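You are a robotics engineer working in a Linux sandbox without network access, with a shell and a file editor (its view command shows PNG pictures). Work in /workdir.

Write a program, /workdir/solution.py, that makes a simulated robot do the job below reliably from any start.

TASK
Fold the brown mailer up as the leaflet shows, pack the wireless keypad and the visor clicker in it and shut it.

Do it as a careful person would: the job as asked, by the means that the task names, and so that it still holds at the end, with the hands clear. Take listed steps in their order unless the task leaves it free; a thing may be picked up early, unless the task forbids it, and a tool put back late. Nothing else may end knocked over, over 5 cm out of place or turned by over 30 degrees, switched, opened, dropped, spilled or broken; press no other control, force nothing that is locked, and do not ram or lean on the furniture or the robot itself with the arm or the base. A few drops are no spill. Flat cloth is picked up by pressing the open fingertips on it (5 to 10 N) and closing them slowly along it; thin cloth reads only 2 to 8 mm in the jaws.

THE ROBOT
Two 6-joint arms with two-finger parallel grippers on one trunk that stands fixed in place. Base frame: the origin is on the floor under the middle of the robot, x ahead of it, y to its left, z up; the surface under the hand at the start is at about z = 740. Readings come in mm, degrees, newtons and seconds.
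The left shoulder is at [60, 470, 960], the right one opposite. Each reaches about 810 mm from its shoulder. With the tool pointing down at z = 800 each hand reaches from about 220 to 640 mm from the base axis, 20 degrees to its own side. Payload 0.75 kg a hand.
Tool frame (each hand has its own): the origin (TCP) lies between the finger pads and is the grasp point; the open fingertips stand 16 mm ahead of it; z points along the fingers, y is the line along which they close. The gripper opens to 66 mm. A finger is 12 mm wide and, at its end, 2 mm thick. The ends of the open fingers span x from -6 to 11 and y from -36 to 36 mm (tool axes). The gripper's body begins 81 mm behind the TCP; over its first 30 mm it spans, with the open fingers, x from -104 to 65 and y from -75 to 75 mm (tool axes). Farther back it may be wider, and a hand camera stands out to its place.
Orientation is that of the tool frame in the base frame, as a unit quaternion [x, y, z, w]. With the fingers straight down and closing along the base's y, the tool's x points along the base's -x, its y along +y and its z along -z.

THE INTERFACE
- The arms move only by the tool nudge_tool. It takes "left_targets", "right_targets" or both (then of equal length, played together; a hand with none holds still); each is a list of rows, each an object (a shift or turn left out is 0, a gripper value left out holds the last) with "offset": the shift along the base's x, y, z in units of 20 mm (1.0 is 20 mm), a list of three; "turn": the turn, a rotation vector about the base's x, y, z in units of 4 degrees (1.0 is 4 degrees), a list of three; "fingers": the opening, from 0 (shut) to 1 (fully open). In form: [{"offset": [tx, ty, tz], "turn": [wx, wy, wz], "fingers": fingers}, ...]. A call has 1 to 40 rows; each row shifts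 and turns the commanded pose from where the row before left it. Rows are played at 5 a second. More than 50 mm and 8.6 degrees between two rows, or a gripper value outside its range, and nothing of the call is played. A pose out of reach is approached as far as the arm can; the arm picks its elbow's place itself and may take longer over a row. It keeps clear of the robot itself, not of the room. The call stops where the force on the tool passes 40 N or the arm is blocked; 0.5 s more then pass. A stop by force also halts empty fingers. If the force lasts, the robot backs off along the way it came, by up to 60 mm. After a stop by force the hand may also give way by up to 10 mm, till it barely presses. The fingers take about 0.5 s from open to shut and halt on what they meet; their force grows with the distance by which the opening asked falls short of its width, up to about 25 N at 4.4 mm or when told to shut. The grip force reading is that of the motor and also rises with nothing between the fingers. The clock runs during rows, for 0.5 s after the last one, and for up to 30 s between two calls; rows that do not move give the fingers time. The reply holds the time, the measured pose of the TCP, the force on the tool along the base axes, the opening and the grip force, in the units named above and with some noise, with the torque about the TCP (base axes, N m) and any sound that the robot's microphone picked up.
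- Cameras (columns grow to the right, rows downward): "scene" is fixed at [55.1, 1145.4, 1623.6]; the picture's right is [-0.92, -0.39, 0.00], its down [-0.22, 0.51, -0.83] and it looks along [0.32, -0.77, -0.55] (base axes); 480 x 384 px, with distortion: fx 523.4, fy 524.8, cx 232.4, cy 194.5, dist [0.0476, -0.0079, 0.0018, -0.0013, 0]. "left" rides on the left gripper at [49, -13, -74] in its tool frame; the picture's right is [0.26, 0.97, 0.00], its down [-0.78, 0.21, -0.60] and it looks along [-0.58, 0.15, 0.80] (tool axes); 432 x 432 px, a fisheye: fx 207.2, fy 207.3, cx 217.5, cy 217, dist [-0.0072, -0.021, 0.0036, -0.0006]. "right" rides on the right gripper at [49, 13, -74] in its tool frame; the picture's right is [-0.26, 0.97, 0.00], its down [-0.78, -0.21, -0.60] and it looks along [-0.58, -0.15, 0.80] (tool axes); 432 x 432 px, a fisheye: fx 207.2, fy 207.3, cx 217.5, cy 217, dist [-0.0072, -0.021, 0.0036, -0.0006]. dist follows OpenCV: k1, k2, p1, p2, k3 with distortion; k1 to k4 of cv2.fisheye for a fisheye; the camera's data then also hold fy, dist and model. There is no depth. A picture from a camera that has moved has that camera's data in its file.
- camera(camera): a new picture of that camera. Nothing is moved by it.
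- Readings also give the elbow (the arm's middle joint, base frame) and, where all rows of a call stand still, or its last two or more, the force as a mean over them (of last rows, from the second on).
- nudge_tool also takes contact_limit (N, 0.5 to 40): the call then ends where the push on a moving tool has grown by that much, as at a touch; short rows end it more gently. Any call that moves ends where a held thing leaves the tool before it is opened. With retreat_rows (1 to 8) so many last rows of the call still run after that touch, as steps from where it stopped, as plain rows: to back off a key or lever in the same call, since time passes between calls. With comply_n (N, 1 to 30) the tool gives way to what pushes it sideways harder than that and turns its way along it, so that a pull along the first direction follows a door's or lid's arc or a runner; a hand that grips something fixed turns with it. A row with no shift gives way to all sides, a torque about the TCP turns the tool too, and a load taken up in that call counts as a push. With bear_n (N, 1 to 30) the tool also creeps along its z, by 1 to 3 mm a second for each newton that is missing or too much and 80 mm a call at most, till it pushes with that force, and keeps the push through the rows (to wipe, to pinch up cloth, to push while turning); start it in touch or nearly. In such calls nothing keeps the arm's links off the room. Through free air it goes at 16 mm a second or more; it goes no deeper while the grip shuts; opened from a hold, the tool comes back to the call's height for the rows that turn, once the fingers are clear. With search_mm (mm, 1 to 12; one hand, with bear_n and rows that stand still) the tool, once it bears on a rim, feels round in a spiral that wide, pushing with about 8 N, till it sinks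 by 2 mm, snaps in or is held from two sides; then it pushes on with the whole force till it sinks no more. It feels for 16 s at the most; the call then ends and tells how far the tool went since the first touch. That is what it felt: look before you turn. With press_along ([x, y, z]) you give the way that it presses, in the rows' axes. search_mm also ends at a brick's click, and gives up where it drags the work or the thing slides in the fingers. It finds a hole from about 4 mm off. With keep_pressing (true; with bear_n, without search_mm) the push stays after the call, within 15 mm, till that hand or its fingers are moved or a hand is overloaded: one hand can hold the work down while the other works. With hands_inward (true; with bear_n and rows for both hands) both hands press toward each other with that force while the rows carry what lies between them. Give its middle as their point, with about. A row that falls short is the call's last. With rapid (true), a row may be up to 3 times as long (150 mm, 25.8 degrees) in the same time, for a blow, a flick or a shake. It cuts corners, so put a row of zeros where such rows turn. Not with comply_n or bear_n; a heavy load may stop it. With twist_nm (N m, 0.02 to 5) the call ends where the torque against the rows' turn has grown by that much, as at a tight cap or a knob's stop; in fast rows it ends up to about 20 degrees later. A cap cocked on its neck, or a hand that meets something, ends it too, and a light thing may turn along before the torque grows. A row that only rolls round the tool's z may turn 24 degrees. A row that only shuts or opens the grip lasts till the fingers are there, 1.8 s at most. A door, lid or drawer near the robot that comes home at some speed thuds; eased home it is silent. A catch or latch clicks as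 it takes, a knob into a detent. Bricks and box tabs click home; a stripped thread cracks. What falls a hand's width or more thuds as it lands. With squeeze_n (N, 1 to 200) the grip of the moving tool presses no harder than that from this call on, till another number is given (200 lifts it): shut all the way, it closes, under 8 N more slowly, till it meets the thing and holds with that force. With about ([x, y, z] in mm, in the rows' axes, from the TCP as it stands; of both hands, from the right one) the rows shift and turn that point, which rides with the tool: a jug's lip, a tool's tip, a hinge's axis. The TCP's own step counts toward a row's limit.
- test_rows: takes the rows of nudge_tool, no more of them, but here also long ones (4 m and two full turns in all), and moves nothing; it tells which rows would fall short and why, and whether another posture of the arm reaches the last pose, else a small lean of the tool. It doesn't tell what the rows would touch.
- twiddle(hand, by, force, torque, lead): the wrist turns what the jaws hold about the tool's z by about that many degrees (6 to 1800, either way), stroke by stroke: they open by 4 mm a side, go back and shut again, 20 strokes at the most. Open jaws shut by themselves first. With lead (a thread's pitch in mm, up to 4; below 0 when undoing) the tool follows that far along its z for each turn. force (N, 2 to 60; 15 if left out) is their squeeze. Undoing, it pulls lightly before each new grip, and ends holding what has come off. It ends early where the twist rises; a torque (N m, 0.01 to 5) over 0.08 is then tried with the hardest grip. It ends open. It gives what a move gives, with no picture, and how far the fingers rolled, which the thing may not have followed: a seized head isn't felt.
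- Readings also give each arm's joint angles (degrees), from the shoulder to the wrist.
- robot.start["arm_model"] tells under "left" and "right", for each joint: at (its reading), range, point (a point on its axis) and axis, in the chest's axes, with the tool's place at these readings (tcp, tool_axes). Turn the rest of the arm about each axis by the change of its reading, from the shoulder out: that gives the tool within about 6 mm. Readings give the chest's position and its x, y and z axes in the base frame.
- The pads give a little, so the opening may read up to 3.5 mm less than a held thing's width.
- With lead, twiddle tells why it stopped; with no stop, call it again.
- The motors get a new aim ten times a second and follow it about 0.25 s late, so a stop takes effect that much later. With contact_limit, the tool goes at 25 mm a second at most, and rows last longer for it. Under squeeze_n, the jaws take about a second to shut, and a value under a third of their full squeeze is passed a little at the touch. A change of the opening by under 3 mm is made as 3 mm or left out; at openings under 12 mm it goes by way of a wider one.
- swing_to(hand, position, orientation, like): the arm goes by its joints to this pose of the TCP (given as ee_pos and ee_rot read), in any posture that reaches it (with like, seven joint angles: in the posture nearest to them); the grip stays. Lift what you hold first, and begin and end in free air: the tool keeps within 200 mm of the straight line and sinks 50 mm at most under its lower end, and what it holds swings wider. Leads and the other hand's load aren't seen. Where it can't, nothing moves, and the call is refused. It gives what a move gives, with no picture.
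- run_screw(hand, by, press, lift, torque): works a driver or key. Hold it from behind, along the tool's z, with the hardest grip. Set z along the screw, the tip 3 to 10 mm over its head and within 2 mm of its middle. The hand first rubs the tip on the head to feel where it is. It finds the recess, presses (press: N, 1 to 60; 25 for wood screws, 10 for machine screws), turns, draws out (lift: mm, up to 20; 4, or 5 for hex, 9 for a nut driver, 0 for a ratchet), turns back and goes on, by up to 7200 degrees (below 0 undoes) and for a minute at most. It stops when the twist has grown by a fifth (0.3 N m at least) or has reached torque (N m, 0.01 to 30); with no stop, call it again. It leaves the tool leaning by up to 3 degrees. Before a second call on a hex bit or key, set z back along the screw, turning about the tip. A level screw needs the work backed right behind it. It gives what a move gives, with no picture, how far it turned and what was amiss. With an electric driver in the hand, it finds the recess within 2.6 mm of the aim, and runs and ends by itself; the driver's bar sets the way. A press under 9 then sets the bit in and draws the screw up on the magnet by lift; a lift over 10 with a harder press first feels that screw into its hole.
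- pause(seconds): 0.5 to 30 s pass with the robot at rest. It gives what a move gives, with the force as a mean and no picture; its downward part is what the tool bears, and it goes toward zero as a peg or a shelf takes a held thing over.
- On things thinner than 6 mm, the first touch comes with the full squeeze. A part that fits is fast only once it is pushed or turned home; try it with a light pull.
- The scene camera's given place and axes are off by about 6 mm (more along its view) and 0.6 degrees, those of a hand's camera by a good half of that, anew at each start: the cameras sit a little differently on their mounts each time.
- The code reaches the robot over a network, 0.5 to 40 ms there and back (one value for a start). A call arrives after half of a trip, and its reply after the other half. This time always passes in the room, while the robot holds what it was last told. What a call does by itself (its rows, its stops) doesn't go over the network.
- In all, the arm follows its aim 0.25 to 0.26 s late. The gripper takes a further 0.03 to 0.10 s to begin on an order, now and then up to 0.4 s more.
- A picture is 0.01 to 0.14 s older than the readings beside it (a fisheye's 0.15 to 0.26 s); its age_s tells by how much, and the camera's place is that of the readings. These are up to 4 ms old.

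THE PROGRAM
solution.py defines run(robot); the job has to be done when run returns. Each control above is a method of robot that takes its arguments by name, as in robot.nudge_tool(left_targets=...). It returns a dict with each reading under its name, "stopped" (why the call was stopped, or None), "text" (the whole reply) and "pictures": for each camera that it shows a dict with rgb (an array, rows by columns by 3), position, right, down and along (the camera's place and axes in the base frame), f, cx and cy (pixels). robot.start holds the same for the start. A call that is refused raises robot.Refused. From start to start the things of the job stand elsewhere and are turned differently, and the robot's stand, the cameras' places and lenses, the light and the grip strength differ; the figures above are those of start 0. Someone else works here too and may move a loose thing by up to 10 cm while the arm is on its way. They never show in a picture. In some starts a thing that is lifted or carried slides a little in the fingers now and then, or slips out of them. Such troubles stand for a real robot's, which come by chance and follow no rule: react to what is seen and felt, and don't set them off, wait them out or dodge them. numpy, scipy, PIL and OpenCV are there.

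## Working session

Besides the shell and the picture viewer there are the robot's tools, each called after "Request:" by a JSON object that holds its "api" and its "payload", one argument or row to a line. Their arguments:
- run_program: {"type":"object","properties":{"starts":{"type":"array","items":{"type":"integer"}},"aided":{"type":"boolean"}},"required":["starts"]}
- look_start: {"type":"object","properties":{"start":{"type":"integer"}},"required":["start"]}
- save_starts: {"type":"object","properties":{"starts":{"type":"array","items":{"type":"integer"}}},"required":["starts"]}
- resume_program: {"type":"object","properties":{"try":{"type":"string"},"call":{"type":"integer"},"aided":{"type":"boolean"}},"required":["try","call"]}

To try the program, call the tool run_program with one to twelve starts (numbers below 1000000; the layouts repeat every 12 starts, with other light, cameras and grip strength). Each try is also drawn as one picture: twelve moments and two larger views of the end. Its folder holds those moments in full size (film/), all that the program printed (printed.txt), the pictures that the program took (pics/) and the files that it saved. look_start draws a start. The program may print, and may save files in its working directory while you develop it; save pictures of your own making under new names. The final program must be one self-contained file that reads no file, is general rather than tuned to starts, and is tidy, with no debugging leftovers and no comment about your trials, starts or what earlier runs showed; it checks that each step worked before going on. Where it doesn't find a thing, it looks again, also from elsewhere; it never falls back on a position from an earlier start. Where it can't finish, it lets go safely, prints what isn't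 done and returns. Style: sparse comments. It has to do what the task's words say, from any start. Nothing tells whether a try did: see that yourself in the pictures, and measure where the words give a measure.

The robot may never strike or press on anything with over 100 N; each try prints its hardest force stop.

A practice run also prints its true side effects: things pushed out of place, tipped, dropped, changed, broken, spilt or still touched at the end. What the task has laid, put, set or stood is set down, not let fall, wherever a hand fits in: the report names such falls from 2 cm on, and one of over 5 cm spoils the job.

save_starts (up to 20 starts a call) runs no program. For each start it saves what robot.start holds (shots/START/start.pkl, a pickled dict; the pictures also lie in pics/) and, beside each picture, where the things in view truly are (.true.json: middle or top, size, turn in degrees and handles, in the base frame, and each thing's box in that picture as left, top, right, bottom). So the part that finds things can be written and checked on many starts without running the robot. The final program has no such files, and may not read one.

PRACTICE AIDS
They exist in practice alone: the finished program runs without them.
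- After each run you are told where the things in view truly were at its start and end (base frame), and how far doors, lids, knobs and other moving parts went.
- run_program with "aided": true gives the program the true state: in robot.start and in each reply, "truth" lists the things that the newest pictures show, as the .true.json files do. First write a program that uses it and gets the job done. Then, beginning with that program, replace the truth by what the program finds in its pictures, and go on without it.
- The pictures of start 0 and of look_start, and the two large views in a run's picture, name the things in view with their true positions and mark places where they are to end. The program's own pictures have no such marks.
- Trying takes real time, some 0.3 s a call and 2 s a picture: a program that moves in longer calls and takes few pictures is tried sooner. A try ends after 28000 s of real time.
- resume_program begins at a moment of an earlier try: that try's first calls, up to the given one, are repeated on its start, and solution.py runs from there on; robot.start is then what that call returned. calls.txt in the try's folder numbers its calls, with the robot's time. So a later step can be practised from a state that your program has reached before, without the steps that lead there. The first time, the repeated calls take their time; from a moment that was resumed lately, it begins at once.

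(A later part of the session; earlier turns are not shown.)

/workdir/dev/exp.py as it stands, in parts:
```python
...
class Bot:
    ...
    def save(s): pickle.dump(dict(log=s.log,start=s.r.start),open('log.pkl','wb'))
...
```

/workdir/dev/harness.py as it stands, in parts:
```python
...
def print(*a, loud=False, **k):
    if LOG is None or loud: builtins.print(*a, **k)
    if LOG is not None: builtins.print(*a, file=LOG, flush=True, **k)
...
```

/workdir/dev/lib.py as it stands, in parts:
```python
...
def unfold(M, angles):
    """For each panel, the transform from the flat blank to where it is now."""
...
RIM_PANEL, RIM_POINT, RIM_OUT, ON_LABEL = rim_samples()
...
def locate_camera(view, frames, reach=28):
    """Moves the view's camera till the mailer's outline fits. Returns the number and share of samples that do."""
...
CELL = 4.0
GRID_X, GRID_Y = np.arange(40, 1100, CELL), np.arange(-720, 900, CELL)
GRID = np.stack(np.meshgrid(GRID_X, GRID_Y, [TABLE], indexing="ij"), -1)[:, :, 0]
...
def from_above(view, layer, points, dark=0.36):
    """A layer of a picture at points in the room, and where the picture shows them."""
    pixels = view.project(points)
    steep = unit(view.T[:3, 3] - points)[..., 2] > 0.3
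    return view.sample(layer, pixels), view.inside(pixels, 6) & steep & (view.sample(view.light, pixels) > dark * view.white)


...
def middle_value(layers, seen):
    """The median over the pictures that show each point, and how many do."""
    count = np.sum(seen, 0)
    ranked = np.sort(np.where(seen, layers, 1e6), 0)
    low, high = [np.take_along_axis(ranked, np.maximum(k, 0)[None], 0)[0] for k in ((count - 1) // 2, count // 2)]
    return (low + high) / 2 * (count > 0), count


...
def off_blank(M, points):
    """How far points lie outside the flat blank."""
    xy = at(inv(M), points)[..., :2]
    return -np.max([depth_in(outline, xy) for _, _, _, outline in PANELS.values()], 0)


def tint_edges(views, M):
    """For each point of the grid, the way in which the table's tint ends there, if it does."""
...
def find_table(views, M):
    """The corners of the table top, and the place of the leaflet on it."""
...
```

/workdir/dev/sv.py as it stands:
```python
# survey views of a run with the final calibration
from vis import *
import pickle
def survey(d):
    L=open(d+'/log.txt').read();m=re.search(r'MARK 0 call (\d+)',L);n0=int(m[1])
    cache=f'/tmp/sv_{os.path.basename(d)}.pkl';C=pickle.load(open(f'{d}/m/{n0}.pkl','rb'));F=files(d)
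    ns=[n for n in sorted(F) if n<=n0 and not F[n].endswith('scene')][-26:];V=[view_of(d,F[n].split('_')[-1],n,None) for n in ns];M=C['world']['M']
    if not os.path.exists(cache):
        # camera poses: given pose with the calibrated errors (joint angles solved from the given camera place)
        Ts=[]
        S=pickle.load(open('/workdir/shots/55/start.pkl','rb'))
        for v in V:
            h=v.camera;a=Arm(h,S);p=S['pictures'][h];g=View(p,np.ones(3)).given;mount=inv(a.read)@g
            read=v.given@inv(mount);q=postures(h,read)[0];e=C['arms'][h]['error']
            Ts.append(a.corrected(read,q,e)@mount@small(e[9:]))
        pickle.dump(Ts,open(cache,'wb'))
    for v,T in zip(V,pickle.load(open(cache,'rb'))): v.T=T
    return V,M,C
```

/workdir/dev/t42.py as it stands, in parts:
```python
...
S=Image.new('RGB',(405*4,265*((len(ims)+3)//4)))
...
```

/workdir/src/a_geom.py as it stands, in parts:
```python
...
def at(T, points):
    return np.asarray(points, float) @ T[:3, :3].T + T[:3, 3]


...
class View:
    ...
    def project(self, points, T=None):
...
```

```bash
cd /workdir; cat src/g_world.py; sed -n 1,150p src/d_arms.py
```

```text
# ---------------------------------------------------- moving in free air

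PLATE_X, PLATE_Z = 188.0, 850.0
PARK = np.array([25, 5, 95, 0, 75, 25.0])
LOOKOUTS = np.array([(235, -40, 225), (85, -88, 245)], float)  # the right hand's, in the mailer's frame


class World:
    """What is known of the table top, and ways through it."""

    def __init__(self, hands):
        self.hands = hands
        self.M, self.angles = None, {}
        self.obstacles = {}
        self.last_seen = {}
        self.contents = {}  # the packed items' poses in the mailer's frame
        self.spot = None  # where the mailer belongs, once it has been brought there

    def frames(self, **more):
        return unfold(self.M, {**self.angles, **more})

    def room(self, hand, other=None):
        """A function that gives the clearance of a posture from the furniture and the other arm."""
        mate = self.hands[OTHER[hand]]
        fixed = list(self.obstacles.values()) + (arm_parts(mate, mate.goal) if other is None else other)
        fixed += [(BLOCKS[name], self.M @ place) for name, place in self.contents.items()]
        points = surface(fixed)

        def clearance(parts):
            P = surface(parts)
            plate = np.maximum(P[:, 0] - PLATE_X, P[:, 2] - PLATE_Z).min()
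            return min(plate, surface(parts[2:])[:, 2].min() - TABLE, gap_to(parts, points), gap_to(fixed, P))

        return clearance

    def lookout(self, hand, k=0):
        """A posture from which a hand's camera sees the whole mailer."""
        arm, room, card = self.hands[hand], self.room(hand), card_points(self.frames())
        for shift in ((0, 0, 0), (0, -30, 10), (35, 0, 10), (30, -40, 30), (-40, -40, 30)) * (self.spot is not None):
            eye, middle = at(self.M, np.array([LOOKOUTS[k] + shift, (70, -33, 0)]) * (SIDE[hand], 1, 1))
            q = arm.solve(pose(eye, aim(middle - eye, (0, 1, 0))), 4)
            if q is not None and min(room(arm_parts(arm, q, 66)), gap_to(arm_parts(arm, q, 66), card)) > 22:
                return q
        return PARK

    def clearance(self, hand):
        """A function that gives the clearance of a posture from everything."""
        arm, room, card = self.hands[hand], self.room(hand), card_points(self.frames())

        def clearance(q):
            parts = arm_parts(arm, q)
            return min(room(parts), gap_to(parts, card), surface(parts[:2])[:, 2].min() - TABLE)

        return clearance

    def way_out(self, hand, q, margin=14.0):
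        """Postures that lead from one in a tight place to one with room, by the roomiest of some straight ways."""
        arm, clearance = self.hands[hand], self.clearance(hand)
        T, best, most = arm.pose_at(q), [q], min(clearance(q), 0) - 3
        for up, back, x, y in product((1, 0), (0, 1), (0, -0.35, 0.35), (0, -0.5, -1.1, 0.4)) if clearance(q) < margin else ():
            way, path, gaps = up * UP - back * T[:3, 2] + self.M[:3, :2] @ (x, y), [q], []
            for far in range(8, 130, 8) if way.any() else ():
                path.append(arm.solve(shifted(T, far * unit(way))))
                gaps.append(-np.inf if path[-1] is None else clearance(path[-1]))
                worth = min(np.add(gaps, 3.0 * 0.5 ** np.arange(len(gaps)))) - far / 60
                if worth < most or path[-1] is None:
                    break
                if gaps[-1] > margin + 3:
                    best, most = path, worth
                    break
        return best

    def route(self, hand, start, q, margin):
        """Postures that lead to one through free air, or None. Two trees of them grow till they meet."""
        arm, clearance = self.hands[hand], self.clearance(hand)

        def apart(a, b):
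            return np.abs((b - a) * (9, 9, 7, 3, 4, 2)).sum()

        def free(a, b):
            n = int(apart(a, b) / 14) + 1
            for t in sorted(np.arange(1, n + 1) / n, key=lambda t: (t * 8) % 1):
                p = a + t * (b - a)
                if clearance(p) < min([margin] + [gap - 2 + 0.15 * apart(p, end) for end, gap in ends]):
                    return False
            return True

        def near(q):
            T = arm.pose_at(q)
            way = rng.uniform(0, 90) * UP - rng.uniform(0, 70) * T[:3, 2] + rng.normal(0, min(tries * 1.5, 45), 3)
            return arm.solve(shifted(T, way * rng.choice((0.4, 1))))

        rng, ends = np.random.default_rng(0), [(end, clearance(end)) for end in (start, q)]
        if free(start, q):
            return [q]
        forth, back = [[start]], [[q]]
        for tries in range(160):
            mine, theirs = (forth, back) if tries % 2 == 0 else (back, forth)
            branch = mine[rng.integers(len(mine))]
            via = near(branch[-1])
            if via is not None and tries > 12 and rng.random() < 0.4:
                via += rng.random() * (PARK - via) * (1, 1, 1, 1, 1, 0)
            if via is not None and free(branch[-1], via):
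                mine.append(branch + [via])
                link = next((other for other in theirs[:1] + theirs[:0:-1][:5] if free(via, other[-1])), None)
                if link:
                    return (mine[-1] + link[::-1] if mine is forth else link + mine[-1][::-1])[1:]
        return None

    def travel(self, hand, q, margin=14.0, still=0):
        H, arm = self.hands, self.hands[hand]
        arm.lag += 0.25 * (LAG - arm.lag)
        out, into = [arm.goal], [q]
        route = self.route(hand, arm.goal, q, margin) or self.route(hand, arm.goal, q, 7.0)
        if not route:
            out, into = self.way_out(hand, arm.goal), self.way_out(hand, q)[::-1]
            route = self.route(hand, out[-1], into[0], 10.0) or self.route(hand, out[-1], into[0], 1.0)
        if not route:
            raise Trouble(f"the {hand} hand finds no free way")
        legs = [H.arc(hand, b, a) + [b] for a, b in zip(out[-1:] + route, route)]  # a row at rest keeps a corner from being cut
        H.run({hand: out[1:] + sum(legs, []) + into[1:]}, still)
        if arm.lost:
            H.swing(hand, q)


# ---------------------------------------------------------------- the arms

STIFFNESS = np.array([2.8, 3.9, 5, 3, 3, 3])  # N m per degree
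LAG = np.array([[-0.22, -0.1, -0.55, -0.05, -0.35, -0.25], [0.06, 0.8, 0.0, 0.2, 0.2, 0.15]])  # degrees, each way
SAG = np.array([[0, 0.29, 0, 0.8, 0, 0], [0, 0.13, 0, 0.42, 0, 0]])  # degrees per N m of weight, each way


class Arm:
    """One arm: its calibration, the pose that it is told and the lag of its joints."""

    SPREAD = np.array([3, 3, 3, 4, 4, 4, 8, 8, 6, 3.5, 3.5, 8, 0.35, 0.35, 0.35])

    def __init__(self, hand, reply):
        self.hand = hand
        self.error = np.zeros(15)  # joint zeros, shift of the foot, camera mount
        self.lag = LAG.copy()
        self.way = np.zeros(6)
        self.push = np.zeros(3)  # the force that the fingertips are to exert
        self.opening = 66.0
        self.load = []  # what it carries: solids with their poses in the tool's frame
        self.holding = False  # whether it is keeping the mailer down
        self.lost = False  # whether a stop has left the commanded pose in doubt
        self.update(reply)
        self.told = self.read
        self.goal = self.q

    def update(self, reply):
        h = self.hand
        self.read = pose(reply[h + "_ee_pos"], Rotation.from_quat(reply[h + "_ee_rot"]).as_matrix())
        self.angles = np.delete(np.array(reply[h + "_joint angles"], float), 2)
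        self.width = reply[h + "_grip_width"]
        self.force = np.array(reply.get(h + "_mean force", reply[h + "_ft_force"]), float)

    def corrected(self, read, angles, error):
        nominal, true = forward(self.hand, angles), forward(self.hand, angles + error[:6])
        return pose(read[:3, 3] + (true - nominal)[:3, 3] + error[6:9], true[:3, :3] @ nominal[:3, :3].T @ read[:3, :3])

    @property
    def T(self):
        return self.corrected(self.read, self.angles, self.error)

    @property
    def q(self):
        found = self.postures(self.T)
        return min(found, key=lambda q: np.abs(q - self.angles).sum()) if found else self.angles

    @property
    def target(self):
        return self.pose_at(self.goal)

    def pose_at(self, q):
        return shifted(forward(self.hand, q + self.error[:6]), self.error[6:9])

    def postures(self, T):
        return [q - self.error[:6] for q in postures(self.hand, shifted(T, -self.error[6:9]))]

    def solve(self, T, margin=2.0):
        """The joint readings for a true pose, with the wrist bent down and clear of its singularity."""
        for q in self.postures(T)[:1]:
            if q[4] > 8 + margin and np.all(q > Q_LOW + margin) and np.all(q < Q_HIGH - margin):
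                return q
        return None

    def stiffness(self):
        """Newtons per millimetre at the fingertips."""
        T, points, axes = chain(self.hand, self.goal)
        levers = np.cross(axes, at(T, TIP) - points)
        return inv(np.radians(levers.T / STIFFNESS) @ levers / 1000 + 0.3 * np.eye(3))

    def lead(self, q, way):
        T, points, axes = chain(self.hand, q)
        masses = ((0.9, 1, points[1:3].mean(0)), (0.8, 2, points[3]), (0.2, 3, points[4]), (0.8, 5, at(T, (0, 0, -110))))
        weight = sum(9.81e-3 * kg * np.cross(points - p, axes)[:, 2] * (np.arange(6) <= last) for kg, last, p in masses)
        lag = self.lag + SAG * weight
        load = np.cross(axes, at(T, TIP) - points) @ self.push / 1000 / STIFFNESS
        told = q + load + np.where(way == 0, lag.mean(0), np.where(way < 0, lag[0], lag[1]))
        return forward(self.hand, np.clip(told, Q_LOW + 0.5, Q_HIGH - 0.5))


def rows_between(A, B):
    return int(max(norm(B[:3, 3] - A[:3, 3]) / 48, norm(turn_of(B @ inv(A))) / 8.3)) + 1


class Hands:
    """Moves both arms in true coordinates."""

    def __init__(self, robot):
        self.robot, self.reply, self.clicks = robot, robot.start, 0
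        self.arms = {h: Arm(h, robot.start) for h in HANDS}
        self.gains = {}  # each camera's white balance, taken from its first picture

    def __getitem__(self, hand):
        return self.arms[hand]

    def take(self, reply):
        self.reply = reply
        self.clicks += reply["text"].count("click")
        for arm in self.arms.values():
            arm.update(reply)

    def swing(self, hand, q):
        arm = self[hand]
        T = arm.lead(q, np.zeros(6))
        try:
            self.take(self.robot.swing_to(hand=hand, position=T[:3, 3].tolist(), like=np.insert(q, 2, 0).tolist(),
                                          orientation=Rotation.from_matrix(T[:3, :3]).as_quat().tolist()))
        except self.robot.Refused:
            return False
        arm.told, arm.goal, arm.way, arm.lost = T, q, np.zeros(6), False
        return True

    def send(self, told, still=0, openings=(), **options):
        """Plays lists of commanded poses, going on where card slipping off a finger has ended a call."""
        first, count = 0, max(map(len, told.values()))
        for _ in range(8):
            rows, owners, now = {h: [] for h in told}, [], {h: self[h].told for h in told}
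            for i in range(first, count):
                to = {h: path[min(i, len(path) - 1)] for h, path in told.items()}
                n = max(rows_between(now[h], to[h]) for h in told)
                for h in told:
                    self[h].opening = float(openings[h][i]) if h in openings else self[h].opening
                    rows[h] += n * [{"offset": ((to[h] - now[h])[:3, 3] / (20 * n)).tolist(),
                                     "turn": (turn_of(to[h] @ inv(now[h])) / (4 * n)).tolist(),
                                     "fingers": self[h].opening / 66}]
                now, owners = to, owners + n * [i]
            ended = self.play({h: rows[h] + still * [{"fingers": self[h].opening / 66}] for h in told}, options)
            if ended is None:
                for h in told:
                    self[h].told = now[h]
                return self.ease()
            first = owners[min(ended, len(owners) - 1)]
        raise Trouble("the hands keep being stopped")

    def play(self, rows, options):
        """Returns the number of the row in which the rows ended early, if they did."""
        for i in range(0, max(map(len, rows.values())), 40):
            before = {h: self[h].read for h in HANDS}
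            self.take(self.robot.nudge_tool(**{h + "_targets": r[i:i + 40] for h, r in rows.items()}, **options))
            if "out of reach" in self.reply["text"] or self.reply["stopped"] and "left the tool" not in self.reply["text"]:
                self.lose_track()
            if self.reply["stopped"]:
                for h in HANDS:
                    self.take_up(h, None if h in rows else before[h])
                row = re.search(r"in row (\d+)", self.reply["text"])
                return i + (int(row[1]) - 1 if row else 39)
        return None

    def take_up(self, hand, before):
```

```bash
cd /workdir; sed -n 150,273p src/d_arms.py; cat > dev/t44.py <<'E'
from sv import *
d='/workdir/runs/'+sys.argv[1]
V,M,C=survey(d);fr=unfold(M,{})
for v in V:
    T=v.T;print(v.camera,locate_camera(v,fr),round(v.white),round(v.glare.mean(),2));v.T=T
E
timeout 200 python3 dev/t44.py 088_start143; cat /tmp/t43.txt
```

```text
    def take_up(self, hand, before):
        """A stop sets both commanded poses to the measured ones; an idle hand is put back as it was."""
        arm = self[hand]
        arm.lost = True
        if before is None:
            push, arm.push = arm.push, np.zeros(3)
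            arm.told, arm.push = arm.lead(arm.q, np.zeros(6)), push
        elif arm.push.any():
            step = {"offset": ((arm.told - before)[:3, 3] / 60).tolist(), "turn": (turn_of(arm.told @ inv(before)) / 12).tolist()}
            self.take(self.robot.nudge_tool(**{hand + "_targets": 3 * [step]}))

    def lose_track(self):
        for arm in self.arms.values():
            arm.goal, arm.way, arm.push, arm.holding, arm.lost = arm.q, np.zeros(6), np.zeros(3), False, True
            arm.told = arm.lead(arm.goal, arm.way)
        raise Trouble("a hand is blocked")

    def ease(self):
        """A press grows as it lasts; this keeps a holding hand's well under the force that stops the robot."""
        for h, arm in self.arms.items():
            if arm.holding and norm(arm.force) > 31 and arm.push[2] < -9:
                arm.push = arm.push + min(norm(arm.force) - 27, 8) / 1.3 * UP
                self.send({h: [arm.lead(arm.goal, arm.way)]})

    def wait(self, seconds):
        for _ in range(int(np.ceil(seconds / 4))):
            self.take(self.robot.pause(seconds=min(seconds, 4)))
            if self.reply["stopped"]:
                self.lose_track()
            self.ease()

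    def run(self, paths, still=0, pushes=(), **options):
        """Follows lists of joint readings, leading each joint by its friction. Pushes are forces along the way."""
        told = {}
        for h, path in paths.items():
            arm, told[h] = self[h], []
            last = arm.goal
            for i, q in enumerate(path):
                arm.push = pushes[h][i] if h in pushes else arm.push
                moved = np.abs(q - last) > 0.08
                arm.way = np.where(moved, np.sign(q - last), arm.way)
                last = np.where(moved, q, last)
                told[h].append(arm.lead(q, arm.way))
            arm.goal = path[-1]
        self.send(told, still, **options)

    def joint_path(self, hand, poses):
        path = [self[hand].solve(T, 0.5) for T in poses]
        if any(q is None for q in path):
            raise Trouble(f"the {hand} arm cannot reach")
        return path

    def line(self, hand, T, step=15.0, start=None):
        A = self[hand].target if start is None else start
        n = int(max(norm((T - A)[:3, 3]) / step, norm(turn_of(T @ inv(A))) / min(6.0, step))) + 1
        return [between(A, T, (i + 1) / n) for i in range(n)]

    def follow(self, hand, poses, still=0, **options):
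        self.run({hand: self.joint_path(hand, poses)}, still, **options)

    def move(self, hand, T, step=15.0, still=0, **options):
        self.follow(hand, self.line(hand, T, step), still, **options)

    def arc(self, hand, q, start=None):
        start = self[hand].goal if start is None else start
        n = int(np.max(np.abs(q - start) * (1.8, 1.8, 1.8, 1, 1, 1)) / 7) + 1
        return [start + (q - start) * (i + 1) / n for i in range(n)]

    def miss(self, hand):
        return norm(at(self[hand].T, TIP) - at(self[hand].target, TIP))

    def settle(self, hand, within=1.0, tries=5):
        """Works the friction out of a hand that is in free air."""
        arm = self[hand]
        for _ in range(tries):
            if norm(arm.force) > 25:
                raise Trouble(f"the {hand} hand meets something")
            if self.miss(hand) < within or norm(arm.force) > 19:
                break
            miss = arm.goal - arm.q
            for j in np.flatnonzero(arm.way):
                k = int(arm.way[j] > 0)
                arm.lag[k, j] += np.clip(0.8 * miss[j], -0.7, 0.7) * (j not in (3, 5))
            arm.lag = np.clip(arm.lag, LAG - 1.2, LAG + 1.2)
            arm.way = np.where(np.abs(miss) > (0.05, 0.06, 0.07, 0.3, 0.15, 0.5), np.sign(miss), 0)
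            self.send({hand: [arm.lead(arm.goal, arm.way)]}, 1)
        arm.way = np.zeros(6)
        self.send({hand: [arm.lead(arm.goal, arm.way)]})

    def touch(self, hand, way=-UP, most=16):
        """Creeps on till the fingertips are held back. Returns whether they were."""
        arm, start = self[hand], self[hand].target
        for step in range(2, most + 1, 2):
            self.follow(hand, [shifted(start, step * way)])
            if (at(arm.target, TIP) - at(arm.T, TIP)) @ way > 2.8:
                return True
        return False

    def press(self, hand, newtons, holding=False):
        """Bears down where the hand is now."""
        arm = self[hand]
        arm.goal, arm.way, arm.push, arm.holding = arm.q, np.array([0, np.sign(newtons), 0, 0, 0, 0]), -newtons * UP, holding
        self.send({hand: [between(arm.told, arm.lead(arm.goal, arm.way), t) for t in (0.5, 1)]}, 1)

    def grip(self, hand, opening, **options):
        self[hand].opening = opening
        self.send({hand: [self[hand].told]}, 3, **options)
        return self[hand].width

    def look(self, camera):
        picture = self.robot.camera(camera=camera)["pictures"][camera]
        if camera not in self.gains:
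            self.gains[camera] = white_balance(picture)
        view = View(picture, self.gains[camera])
        view.camera = camera
        if camera in HANDS:
            arm = self[camera]
            view.read, view.angles = arm.read, arm.angles
            view.T = self.camera_pose(view, arm.error)
        return view

    def camera_pose(self, view, error):
        tool = self[view.camera].corrected(view.read, view.angles, error)
        return tool @ inv(view.read) @ view.given @ small(error[9:])
left (223, np.float64(0.8884462151394422)) 201 0.04
right (162, np.float64(0.8617021276595744)) 195 0.0
left (80, np.float64(0.9411764705882353)) 177 0.02
right (101, np.float64(0.9619047619047619)) 180 0.01
left (144, np.float64(0.8834355828220859)) 185 0.02
right (119, np.float64(0.9754098360655737)) 189 0.0
left (65, np.float64(0.7471264367816092)) 187 0.01
right (0, 0.0) 138 0.0
left (160, np.float64(0.6106870229007634)) 214 0.05
left (208, np.float64(0.7536231884057971)) 196 0.01
left (142, np.float64(0.47491638795986624)) 162 0.0
left (175, np.float64(0.5794701986754967)) 172 0.0
left (135, np.float64(0.8766233766233766)) 196 0.03
left (159, np.float64(0.5888888888888889)) 197 0.0
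left (160, np.float64(0.5614035087719298)) 193 0.03
left (196, np.float64(0.7396226415094339)) 216 0.04
left (164, np.float64(0.6188679245283019)) 229 0.05
right (116, np.float64(0.5370370370370371)) 175 0.0
right (152, np.float64(0.6846846846846847)) 186 0.01
right (162, np.float64(0.7941176470588235)) 209 0.01
right (113, np.float64(0.518348623853211)) 213 0.01
right (209, np.float64(0.7769516728624535)) 214 0.0
right (191, np.float64(0.8414096916299559)) 170 0.0
right (57, np.float64(1.0)) 207 0.0
right (161, np.float64(0.6680497925311203)) 185 0.0
right (131, np.float64(0.6179245283018868)) 169 0.0
0 080_start120 [660. 364.] -90.0 true [] table 481 76 [556, 1012] -1 4.7 True
```

```bash
cd /workdir; cat src/c_fit.py; sed -n '/^class View/,$p' src/a_geom.py; cat > dev/t45.py <<'E'
from sv import *
d='/workdir/runs/'+sys.argv[1]
V,M,C=survey(d);fr=unfold(M,{});S=Image.new('RGB',(432*4,432*2))
for k,i in enumerate(map(int,sys.argv[2:])):
    v=V[i];T=v.T;r=locate_camera(v,fr);im=Image.fromarray(np.uint8(np.clip(v.smooth,0,255)));D=ImageDraw.Draw(im)
    for p in v.project(at(M,RIM_POINT)): D.point(tuple(p),fill=(0,0,255))
    for p in v.matches[2]: D.point(tuple(p),fill=(255,0,0))
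    D.text((3,3),f'{i} {r}',fill=(255,255,0));S.paste(im,(432*(k%4),432*(k//4)))
S.save('/workdir/v/a.png')
E
timeout 200 python3 dev/t45.py 088_start143 8 10 11 13 14 17 20 25
```

```text
# ------------------------------------------------- fitting it to pictures

def rim_now(frames, index, lift):
    F = np.array([frames[name] for name in PANELS])[RIM_PANEL[index]]
    return np.einsum("nij,nj->ni", F[:, :3, :3], RIM_POINT[index] + lift[:, None] * UP) + F[:, :3, 3]


def contours(view, frames):
    """The rim samples that hide something: number, face, pixel, outward way in the picture, and whether they hide card."""
    index, eye = np.arange(len(RIM_PANEL)), view.T[:3, 3]
    R = np.array([frames[name][:3, :3] for name in PANELS])[RIM_PANEL]
    P = rim_now(frames, index, np.zeros(len(index)))
    out, face = np.einsum("nij,nj->ni", R, RIM_OUT), R[:, :, 2]
    sight = unit(P - eye)
    across = unit(np.cross(sight, np.cross(face, out)))
    across *= np.sign((across * out).sum(1))[:, None]
    lift = CARD / 2 * np.where(ON_LABEL, -1, np.sign((across * face).sum(1)))
    P = P + lift[:, None] * face
    far = norm(P - eye, axis=1)
    beside = unit(P + across * (3.5 * far / view.focus[0] + 1.5)[:, None] - eye)
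    pixel = view.project(P)
    along = unit(view.project(P + 0.5 * np.cross(face, out)) - pixel)
    way = along[:, ::-1] * (1, -1)
    way *= np.sign(((view.project(P + 0.5 * across) - pixel) * way).sum(1))[:, None]
    behind = cast(frames, eye, beside)[0] - far
    facing = (sight * face).sum(1)
    ok = np.where(ON_LABEL, (behind > -8) & (facing > 0.25), (behind > 14) & (np.abs(facing) > 0.15)) & view.inside(pixel, 5)
    return index[ok], lift[ok], pixel[ok], way[ok], (np.isfinite(behind) & ~ON_LABEL)[ok]


def match_edges(view, frames, reach, inner=False):
    """Seeks the step from brown to not brown near each contour sample; against card, a step in brightness will do."""
    index, lift, pixel, way, on_card = contours(view, frames)
    steps = np.arange(-reach - 2, reach + 2.1, 0.5)
    line = pixel[:, None] + way[:, None] * steps[:, None]
    warm, light = view.sample(view.warm, line), view.sample(view.light, line)
    brown = warm > view.neutral + 0.06
    lit = view.inside(line) & (light > np.where(brown, 0.12, 0.36) * view.white)
    shade = 0.3 * np.log(light + 0.1 * view.white)
    slope = np.where(on_card[:, None], np.abs(shade[:, 3:-5] - shade[:, 5:-3]), warm[:, 3:-5] - warm[:, 5:-3])
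    step = np.where(on_card[:, None], 2.5 * slope * brown[:, :-8] * brown[:, 8:] * inner, warm[:, :-8] - warm[:, 8:])
    step = (step > 0.045) & lit[:, :-8] & lit[:, 8:]
    k = np.clip((step * slope * (1 - 0.4 * (steps[4:-4] / reach) ** 2)).argmax(1), 1, slope.shape[1] - 2)
    i = np.arange(len(k))
    a, b, c = slope[i, k - 1], slope[i, k], slope[i, k + 1]
    offset = steps[k + 4] + 0.25 * np.clip((a - c) / np.minimum(a - 2 * b + c, -1e-9), -1, 1)
    ok = step[i, k]
    middle = len(steps) // 2
    seen = lit[:, middle - 4] & lit[:, middle + 4] & (inner | ~on_card) & (ok | (view.sample(view.glare, line[:, middle - 4]) < 0.5))
    return index[ok], lift[ok], (pixel + way * offset[:, None])[ok], way[ok], int(seen.sum())


def locate_camera(view, frames, reach=28):
    """Moves the view's camera till the mailer's outline fits. Returns the number and share of samples that do."""
    for r in [r for r in (28, 20, 12, 6) if r <= reach] + [3, 2]:
        index, lift, found, way, seen = match_edges(view, frames, r)
        if len(index) < 40:
            return 0, 0.0
        P = rim_now(frames, index, lift)
        fit = least_squares(lambda x: ((view.project(P, view.T @ small(x)) - found) * way).sum(1),
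                            np.zeros(6), loss="cauchy", f_scale=max(0.5, r / 6), max_nfev=12)
        view.T = view.T @ small(fit.x)
    good = np.abs(fit.fun) < 1
    view.matches = index[good], lift[good], found[good], way[good]
    return int(good.sum()), good.sum() / max(seen, 1)


# A state is the mailer's x, y and yaw, followed by the angles of its creases.

def hangs_on(panel, crease):
    return panel == crease or panel != "floor" and hangs_on(PANELS[panel][0], crease)


TURNS_WITH = np.array([[hangs_on(panel, crease) for crease in CREASES] for panel in PANELS])
LEAST = np.array([-np.inf] * 3 + [-70 if "ear" in name else -3 for name in CREASES])
OUTLINES = [np.c_[P, np.full(len(P), CARD / 2)] for P in (np.linspace(o, np.roll(o, -1, 0), 1 + 12 // len(o), False, axis=1).reshape(-1, 2)
                                                           for _, _, _, o in PANELS.values())]


def state_frames(x):
    return unfold(on_table(*x[:3]), dict(zip(CREASES, x[3:])))


def refine(views, x, prior, spread, reaches):
    """Fits a state to the edges in views. Returns it with the number of samples that fit and of those in sight."""
    for reach in reaches:
        frames, rows, misses, seen = state_frames(x), [], [], 0
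        hinges = np.array([x[:3] * (1, 1, 0)] + [at(frames[name], PANELS[name][1]) for name in CREASES])
        axes = np.radians([UP] + [frames[name][:3, :3] @ np.cross(PANELS[name][2], UP) for name in CREASES])
        for view in views:
            index, lift, found, way, count = match_edges(view, frames, reach, reach < 7)
            P = rim_now(frames, index, lift)
            miss = ((view.project(P + np.tri(4, 3, -1)[:, None] * (1 - np.tri(4, 3, -2))[:, None]) - found) * way).sum(2)
            slope = (miss[1:] - miss[0]).T
            turns = np.einsum("ni,nki->nk", slope, np.cross(axes, P[:, None] - hinges))
            rows.append(np.c_[slope[:, :2], turns[:, 0], turns[:, 1:] * TURNS_WITH[RIM_PANEL[index]]])
            misses.append(miss[0])
            seen += count
        J, miss, step = np.vstack(rows), np.concatenate(misses), np.zeros(len(x))
        for _ in range(5):
            weight = 0.25 / (1 + ((miss + J @ step) / max(0.8, reach / 4)) ** 2)
            step = -np.linalg.solve(J.T * weight @ J + np.diag(spread ** -2.0), J.T * weight @ miss + (x - prior) / spread ** 2)
        x = np.maximum(x + step, LEAST)
    return x, int((np.abs(miss + J @ step) < 1.5).sum()), seen


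def agreement(views, x):
    """How much of what is brown a state covers, less what it covers that is plainly not."""
    frames = state_frames(x)
    P, total = np.vstack([at(frames[name], outline) for name, outline in zip(PANELS, OUTLINES)]), 0.0
    for view in views:
        cover = np.zeros(view.evidence.shape, np.uint8)
        for outline in np.split(np.int32(8 * view.project(P)), np.cumsum([len(o) for o in OUTLINES])[:-1]):
            cv2.fillPoly(cover, [outline], 1, shift=4)
        if at(inv(frames["lid"]), view.T[:3, 3])[2] < 0:
            cv2.fillPoly(cover, [np.int32(8 * view.project(at(frames["lid"], np.c_[LABEL, np.zeros(4)])))], 0, shift=4)
        total += view.evidence[cover > 0].sum()
    return total


def scan(views, x, prior, spread, which):
    """Tries the whole likely range of some of a state's numbers, one after the other."""
    for k in which:
        values = np.r_[x[k], prior[k] + spread[k] * np.linspace(-2.5, 2.5, 19)]
        trials = np.tile(x, (len(values), 1))
        trials[:, k] = np.maximum(values, LEAST[k])
        x = max(trials, key=lambda t: agreement(views, t) - 8 * ((t[k] - prior[k]) / spread[k]) ** 2)
    return x


def fit_mailer(views, priors, spread):
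    """The state that fits views best, starting from each of some guesses, and the share of edge samples that it explains."""
    wide = [k for k in range(3, len(spread)) if spread[k] > 7]
    which = [0, 1, 2] * 2 * bool(spread[0] > 7) + wide + [0, 1, 2] + wide
    fits = [refine(views, x, prior, spread, (12, 8, 5, 3, 2))
            for prior in priors for x in (prior, scan(views, prior, prior, spread, which))]
    x, good, seen = max(fits, key=lambda fit: agreement(views, fit[0]) + 3 * fit[1])
    return x, good / max(seen, 60)
class View:
    """One picture with its lens and its place."""

    def __init__(self, picture, gains):
        self.rgb = np.asarray(picture["rgb"])
        self.lens = picture  # DEV
        self.fisheye = picture.get("model") == "fisheye"
        self.dist = np.array(picture.get("dist", np.zeros(5)), float)
        self.focus = np.array([picture["f"], picture.get("fy", picture["f"])])
        self.centre = np.array([picture["cx"], picture["cy"]])
        u, _, v = np.linalg.svd(np.array([picture["right"], picture["down"], picture["along"]], float).T)
        self.given = pose(picture["position"], u @ v)
        self.T = self.given
        self.smooth = gaussian_filter(np.minimum(self.rgb * gains / gains.min(), 255), (0.6, 0.6, 0))
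        self.light = self.smooth.mean(2)
        self.white = np.percentile(self.light, 85)
        red, green, blue = np.moveaxis(self.smooth, 2, 0)
        lost = np.clip((np.minimum(red, green) - 246) / 6, 0, 1) * np.clip(1.4 * blue - red, 0, 1.5 * (255 - blue))  # to overexposure
        self.warm = (red + lost - blue) / (3 * self.light + lost + 0.1 * self.white)
        self.neutral = np.clip(np.percentile(self.warm[self.light > 0.5 * self.white], 25), -0.03, 0.04)
        self.glare = np.float32((red > 250) & (self.warm < self.neutral + 0.06))  # may be card, for all its colour tells

    def project(self, points, T=None):
        T = self.T if T is None else T
        Q, d = (np.asarray(points, float) - T[:3, 3]) @ T[:3, :3], self.dist
        if self.fisheye:
            r = np.hypot(Q[..., 0], Q[..., 1]) + 1e-9
            a = np.minimum(np.arctan2(r, Q[..., 2]), 1.7)
            b = a * a
            xy = Q[..., :2] * (a * (1 + b * (d[0] + b * (d[1] + b * (d[2] + b * d[3])))) / r)[..., None]
        else:
            x, y = np.moveaxis(np.clip(Q[..., :2] / np.maximum(Q[..., 2:], 1), -1.2, 1.2), -1, 0)
            b = x * x + y * y
            k = 1 + b * (d[0] + b * (d[1] + b * d[4]))
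            xy = np.stack([x * k + 2 * d[2] * x * y + d[3] * (b + 2 * x * x),
                           y * k + d[2] * (b + 2 * y * y) + 2 * d[3] * x * y], -1)
        return xy * self.focus + self.centre

    def rays(self, pixels, T=None):
        T = self.T if T is None else T
        want = (np.asarray(pixels, float) - self.centre) / self.focus
        xy = want.copy()
        for _ in range(7):
            r = norm(xy, axis=-1, keepdims=True) + 1e-9
            D = np.concatenate([xy * np.sin(r) / r, np.cos(r)] if self.fisheye else [xy, np.ones_like(r)], -1)
            xy += want - (self.project(100 * D, np.eye(4)) - self.centre) / self.focus
        return unit(D) @ T[:3, :3].T

    def inside(self, pixels, border=3):
        ok = np.all((pixels > border) & (pixels < np.array(self.light.shape[::-1]) - 1 - border), -1)
        return ok & (norm(pixels - self.centre, axis=-1) < 218 - border) if self.fisheye else ok

    def sample(self, layer, pixels):
        return map_coordinates(layer, [pixels[..., 1], pixels[..., 0]], order=1, mode="nearest")
```

View /workdir/v/a.png

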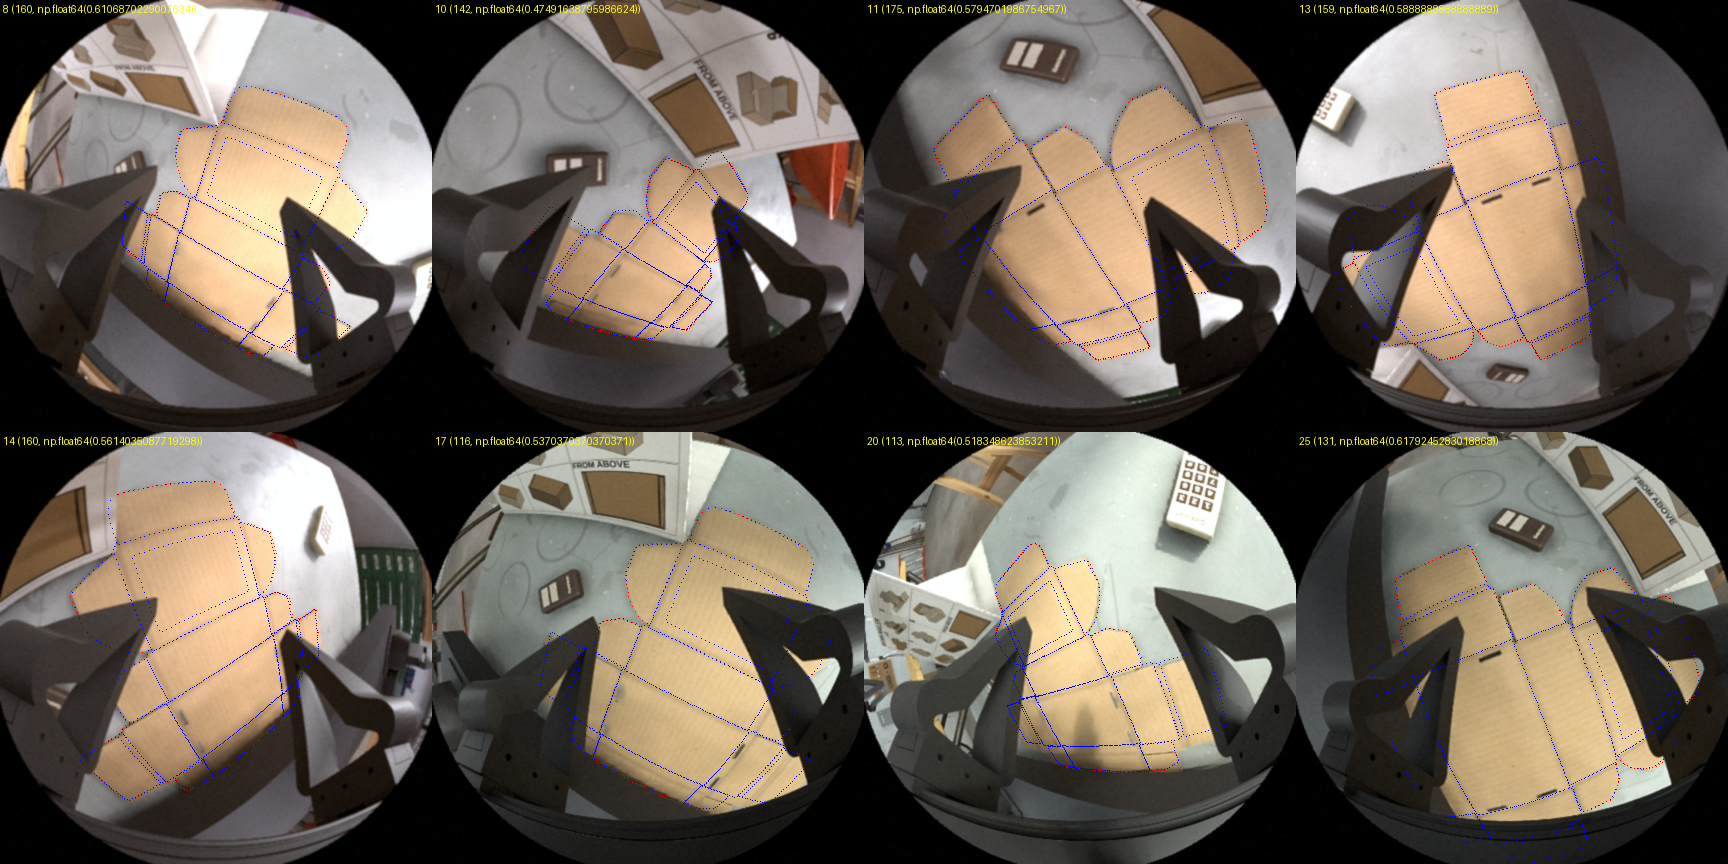

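```bash
cd /workdir; cat > dev/t44.py <<'E'
from sv import *
for r in sys.argv[1:]:
  d='/workdir/runs/'+r
  V,M,C=survey(d);fr=unfold(M,{})
  for reach in (28,12,6):
    o=[]
    for v in V[8:]:
        T=v.T;n,s=locate_camera(v,fr,reach);v.T=T;o.append(f'{n}/{s:.2f}')
    print(r,reach,*o)
E
timeout 400 python3 dev/t44.py 088_start143 088_start299 088_start233; cat /tmp/t43.txt
```

```text
088_start143 28 160/0.61 208/0.75 142/0.47 175/0.58 135/0.88 159/0.59 160/0.56 196/0.74 164/0.62 116/0.54 152/0.68 162/0.79 113/0.52 209/0.78 191/0.84 57/1.00 161/0.67 131/0.62
088_start143 12 166/0.62 208/0.75 144/0.48 175/0.58 135/0.88 159/0.59 163/0.58 196/0.74 164/0.62 119/0.54 147/0.65 161/0.79 148/0.82 209/0.78 191/0.84 57/1.00 161/0.67 131/0.62
088_start143 6 167/0.64 208/0.75 169/0.56 175/0.58 135/0.88 159/0.59 169/0.60 197/0.74 164/0.62 118/0.78 164/0.91 161/0.79 148/0.82 209/0.78 191/0.84 57/1.00 161/0.67 131/0.62
088_start299 28 171/0.99 206/0.91 121/0.53 185/0.88 134/0.88 115/0.69 178/0.75 169/0.90 177/0.84 89/0.47 182/0.97 172/0.82 122/0.56 205/0.85 200/0.84 55/1.00 165/0.84 141/0.81
088_start299 12 166/0.96 206/0.91 164/0.85 185/0.88 134/0.88 115/0.69 176/0.74 169/0.90 177/0.84 91/0.48 182/0.97 172/0.82 162/0.89 205/0.85 200/0.84 55/1.00 165/0.84 141/0.81
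088_start299 6 166/0.96 206/0.91 164/0.85 183/0.87 134/0.88 115/0.69 177/0.75 168/0.90 177/0.84 141/0.86 182/0.97 172/0.82 162/0.88 205/0.85 200/0.84 55/1.00 165/0.84 141/0.81
088_start233 28 246/0.86 219/0.85 223/0.81 190/0.87 155/0.83 252/0.88 238/0.83 194/0.75 228/0.83 202/0.69 194/0.73 209/0.76 173/0.74 194/0.71 120/0.83 177/0.62 197/0.78 186/0.71
088_start233 12 246/0.86 219/0.85 223/0.81 190/0.87 155/0.83 252/0.88 238/0.83 194/0.75 228/0.83 202/0.69 194/0.73 210/0.77 174/0.74 194/0.71 120/0.83 177/0.62 197/0.78 190/0.72
088_start233 6 246/0.86 219/0.85 223/0.81 191/0.88 155/0.83 252/0.88 240/0.84 194/0.75 228/0.83 201/0.69 194/0.73 209/0.76 173/0.74 194/0.71 119/0.83 176/0.62 197/0.78 186/0.71
0 080_start120 [660. 364.] -90.0 true [] table 481 76 [556, 1012] -1 4.7 True
1 080_start121 [936.  -4.] -135.0 true [] table 609 -76 [560, 1012] -1 4.2 True
2 080_start122 [924.  16.] -133.5 true [] table 595 -70 [556, 1012] 1 4.3 True
3 080_start123 [796. -76.] -135.0 true [] table 469 -145 [560, 1008] -1 4.3 True
4 080_start124 [660. 464.] -90.0 true [] table 482 177 [556, 1016] 0 4.5 True
5 080_start125 [456.   0.] -96.0 true [] table 380 176 [356, 1012] 0 4.6 True
6 080_start126 [660. 472.] -90.0 true [] table 486 185 [556, 1020] 1 4.8 True
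```

```bash
cd /workdir; cat > dev/t42.py <<'E'
from sv import *
ims=[]
for r in sys.argv[1:]:
    V,M,C=survey('/workdir/runs/'+r);away=off_blank(M,GRID);tints=[];seens=[]
    for view in V:
        tint, seen = from_above(view, np.log(view.smooth + 5) @ np.float32([1, -1.5, 0.5]), GRID)
        ring = seen & (away > 12) & (away < 60)
        if ring.sum() > 200: tints.append(tint - np.median(tint[ring]));seens.append(seen)
    tint,count=middle_value(tints,seens)
    L=[[from_above(v,v.smooth[...,k],GRID) for v in V] for k in range(3)]
    rgb=np.stack([middle_value([a*200/v.white for (a,_),v in zip(l,V)],[s for _,s in l])[0] for l in L],-1)
    tb,lf=find_table(V,M);E=tint_edges(V,M)
    for im in (np.uint8(np.clip(rgb,0,255)),np.uint8(np.stack([np.clip(128+tint*1500,0,255)*(count>0)]*3,-1)),np.uint8(np.dstack([128+127*E,128+0*tint]))):
        im=np.ascontiguousarray(im);px=lambda P:np.int32(np.c_[(P[:,1]-GRID_Y[0])/CELL,(P[:,0]-GRID_X[0])/CELL])
        if len(ims)%3==0: cv2.polylines(im,[px(tb)],True,(255,0,0));cv2.polylines(im,[px(at(lf,[(-210,-97,0),(210,-97,0),(210,97,0),(-210,97,0)]))],True,(0,255,0))
        ims.append((Image.fromarray(im[::-1,::-1]),r))
S=Image.new('RGB',(405*3,265*((len(ims)+2)//3)))
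for k,(i,t) in enumerate(ims): ImageDraw.Draw(i).text((3,3),t,fill=(255,255,0));S.paste(i,(405*(k%3),265*(k//3)))
S.save('/workdir/v/a.png')
E
timeout 300 python3 dev/t42.py 080_start125 088_start223 088_start226; cat /tmp/t43.txt | tail -n +8
```

```text
7 080_start127 [660. 356.] -90.0 true [] table 475 78 [552, 1016] 0 4.4 True
8 080_start128 [648. 568.] -90.0 true [] table 475 279 [552, 1016] 0 4.4 True
9 080_start129 [652. 364.] -90.0 true [] table 476 71 [560, 1032] 0 4.8 True
10 080_start130 [932.  -4.] -135.0 true [] table 598 -77 [556, 1012] 0 4.6 True
11 080_start131 [560. 412.] -90.0 true ([554.0, 415.0, 873.0], -90.0) table 409 128 [504, 1012] 0 4.6 True
0 082_start132 [660. 360.] -90.0 true [] table 483 78 [556, 1020] 0 4.8 True
1 082_start133 [940.   0.] -135.0 true [] table 610 -77 [564, 1012] -1 4.4 True
```

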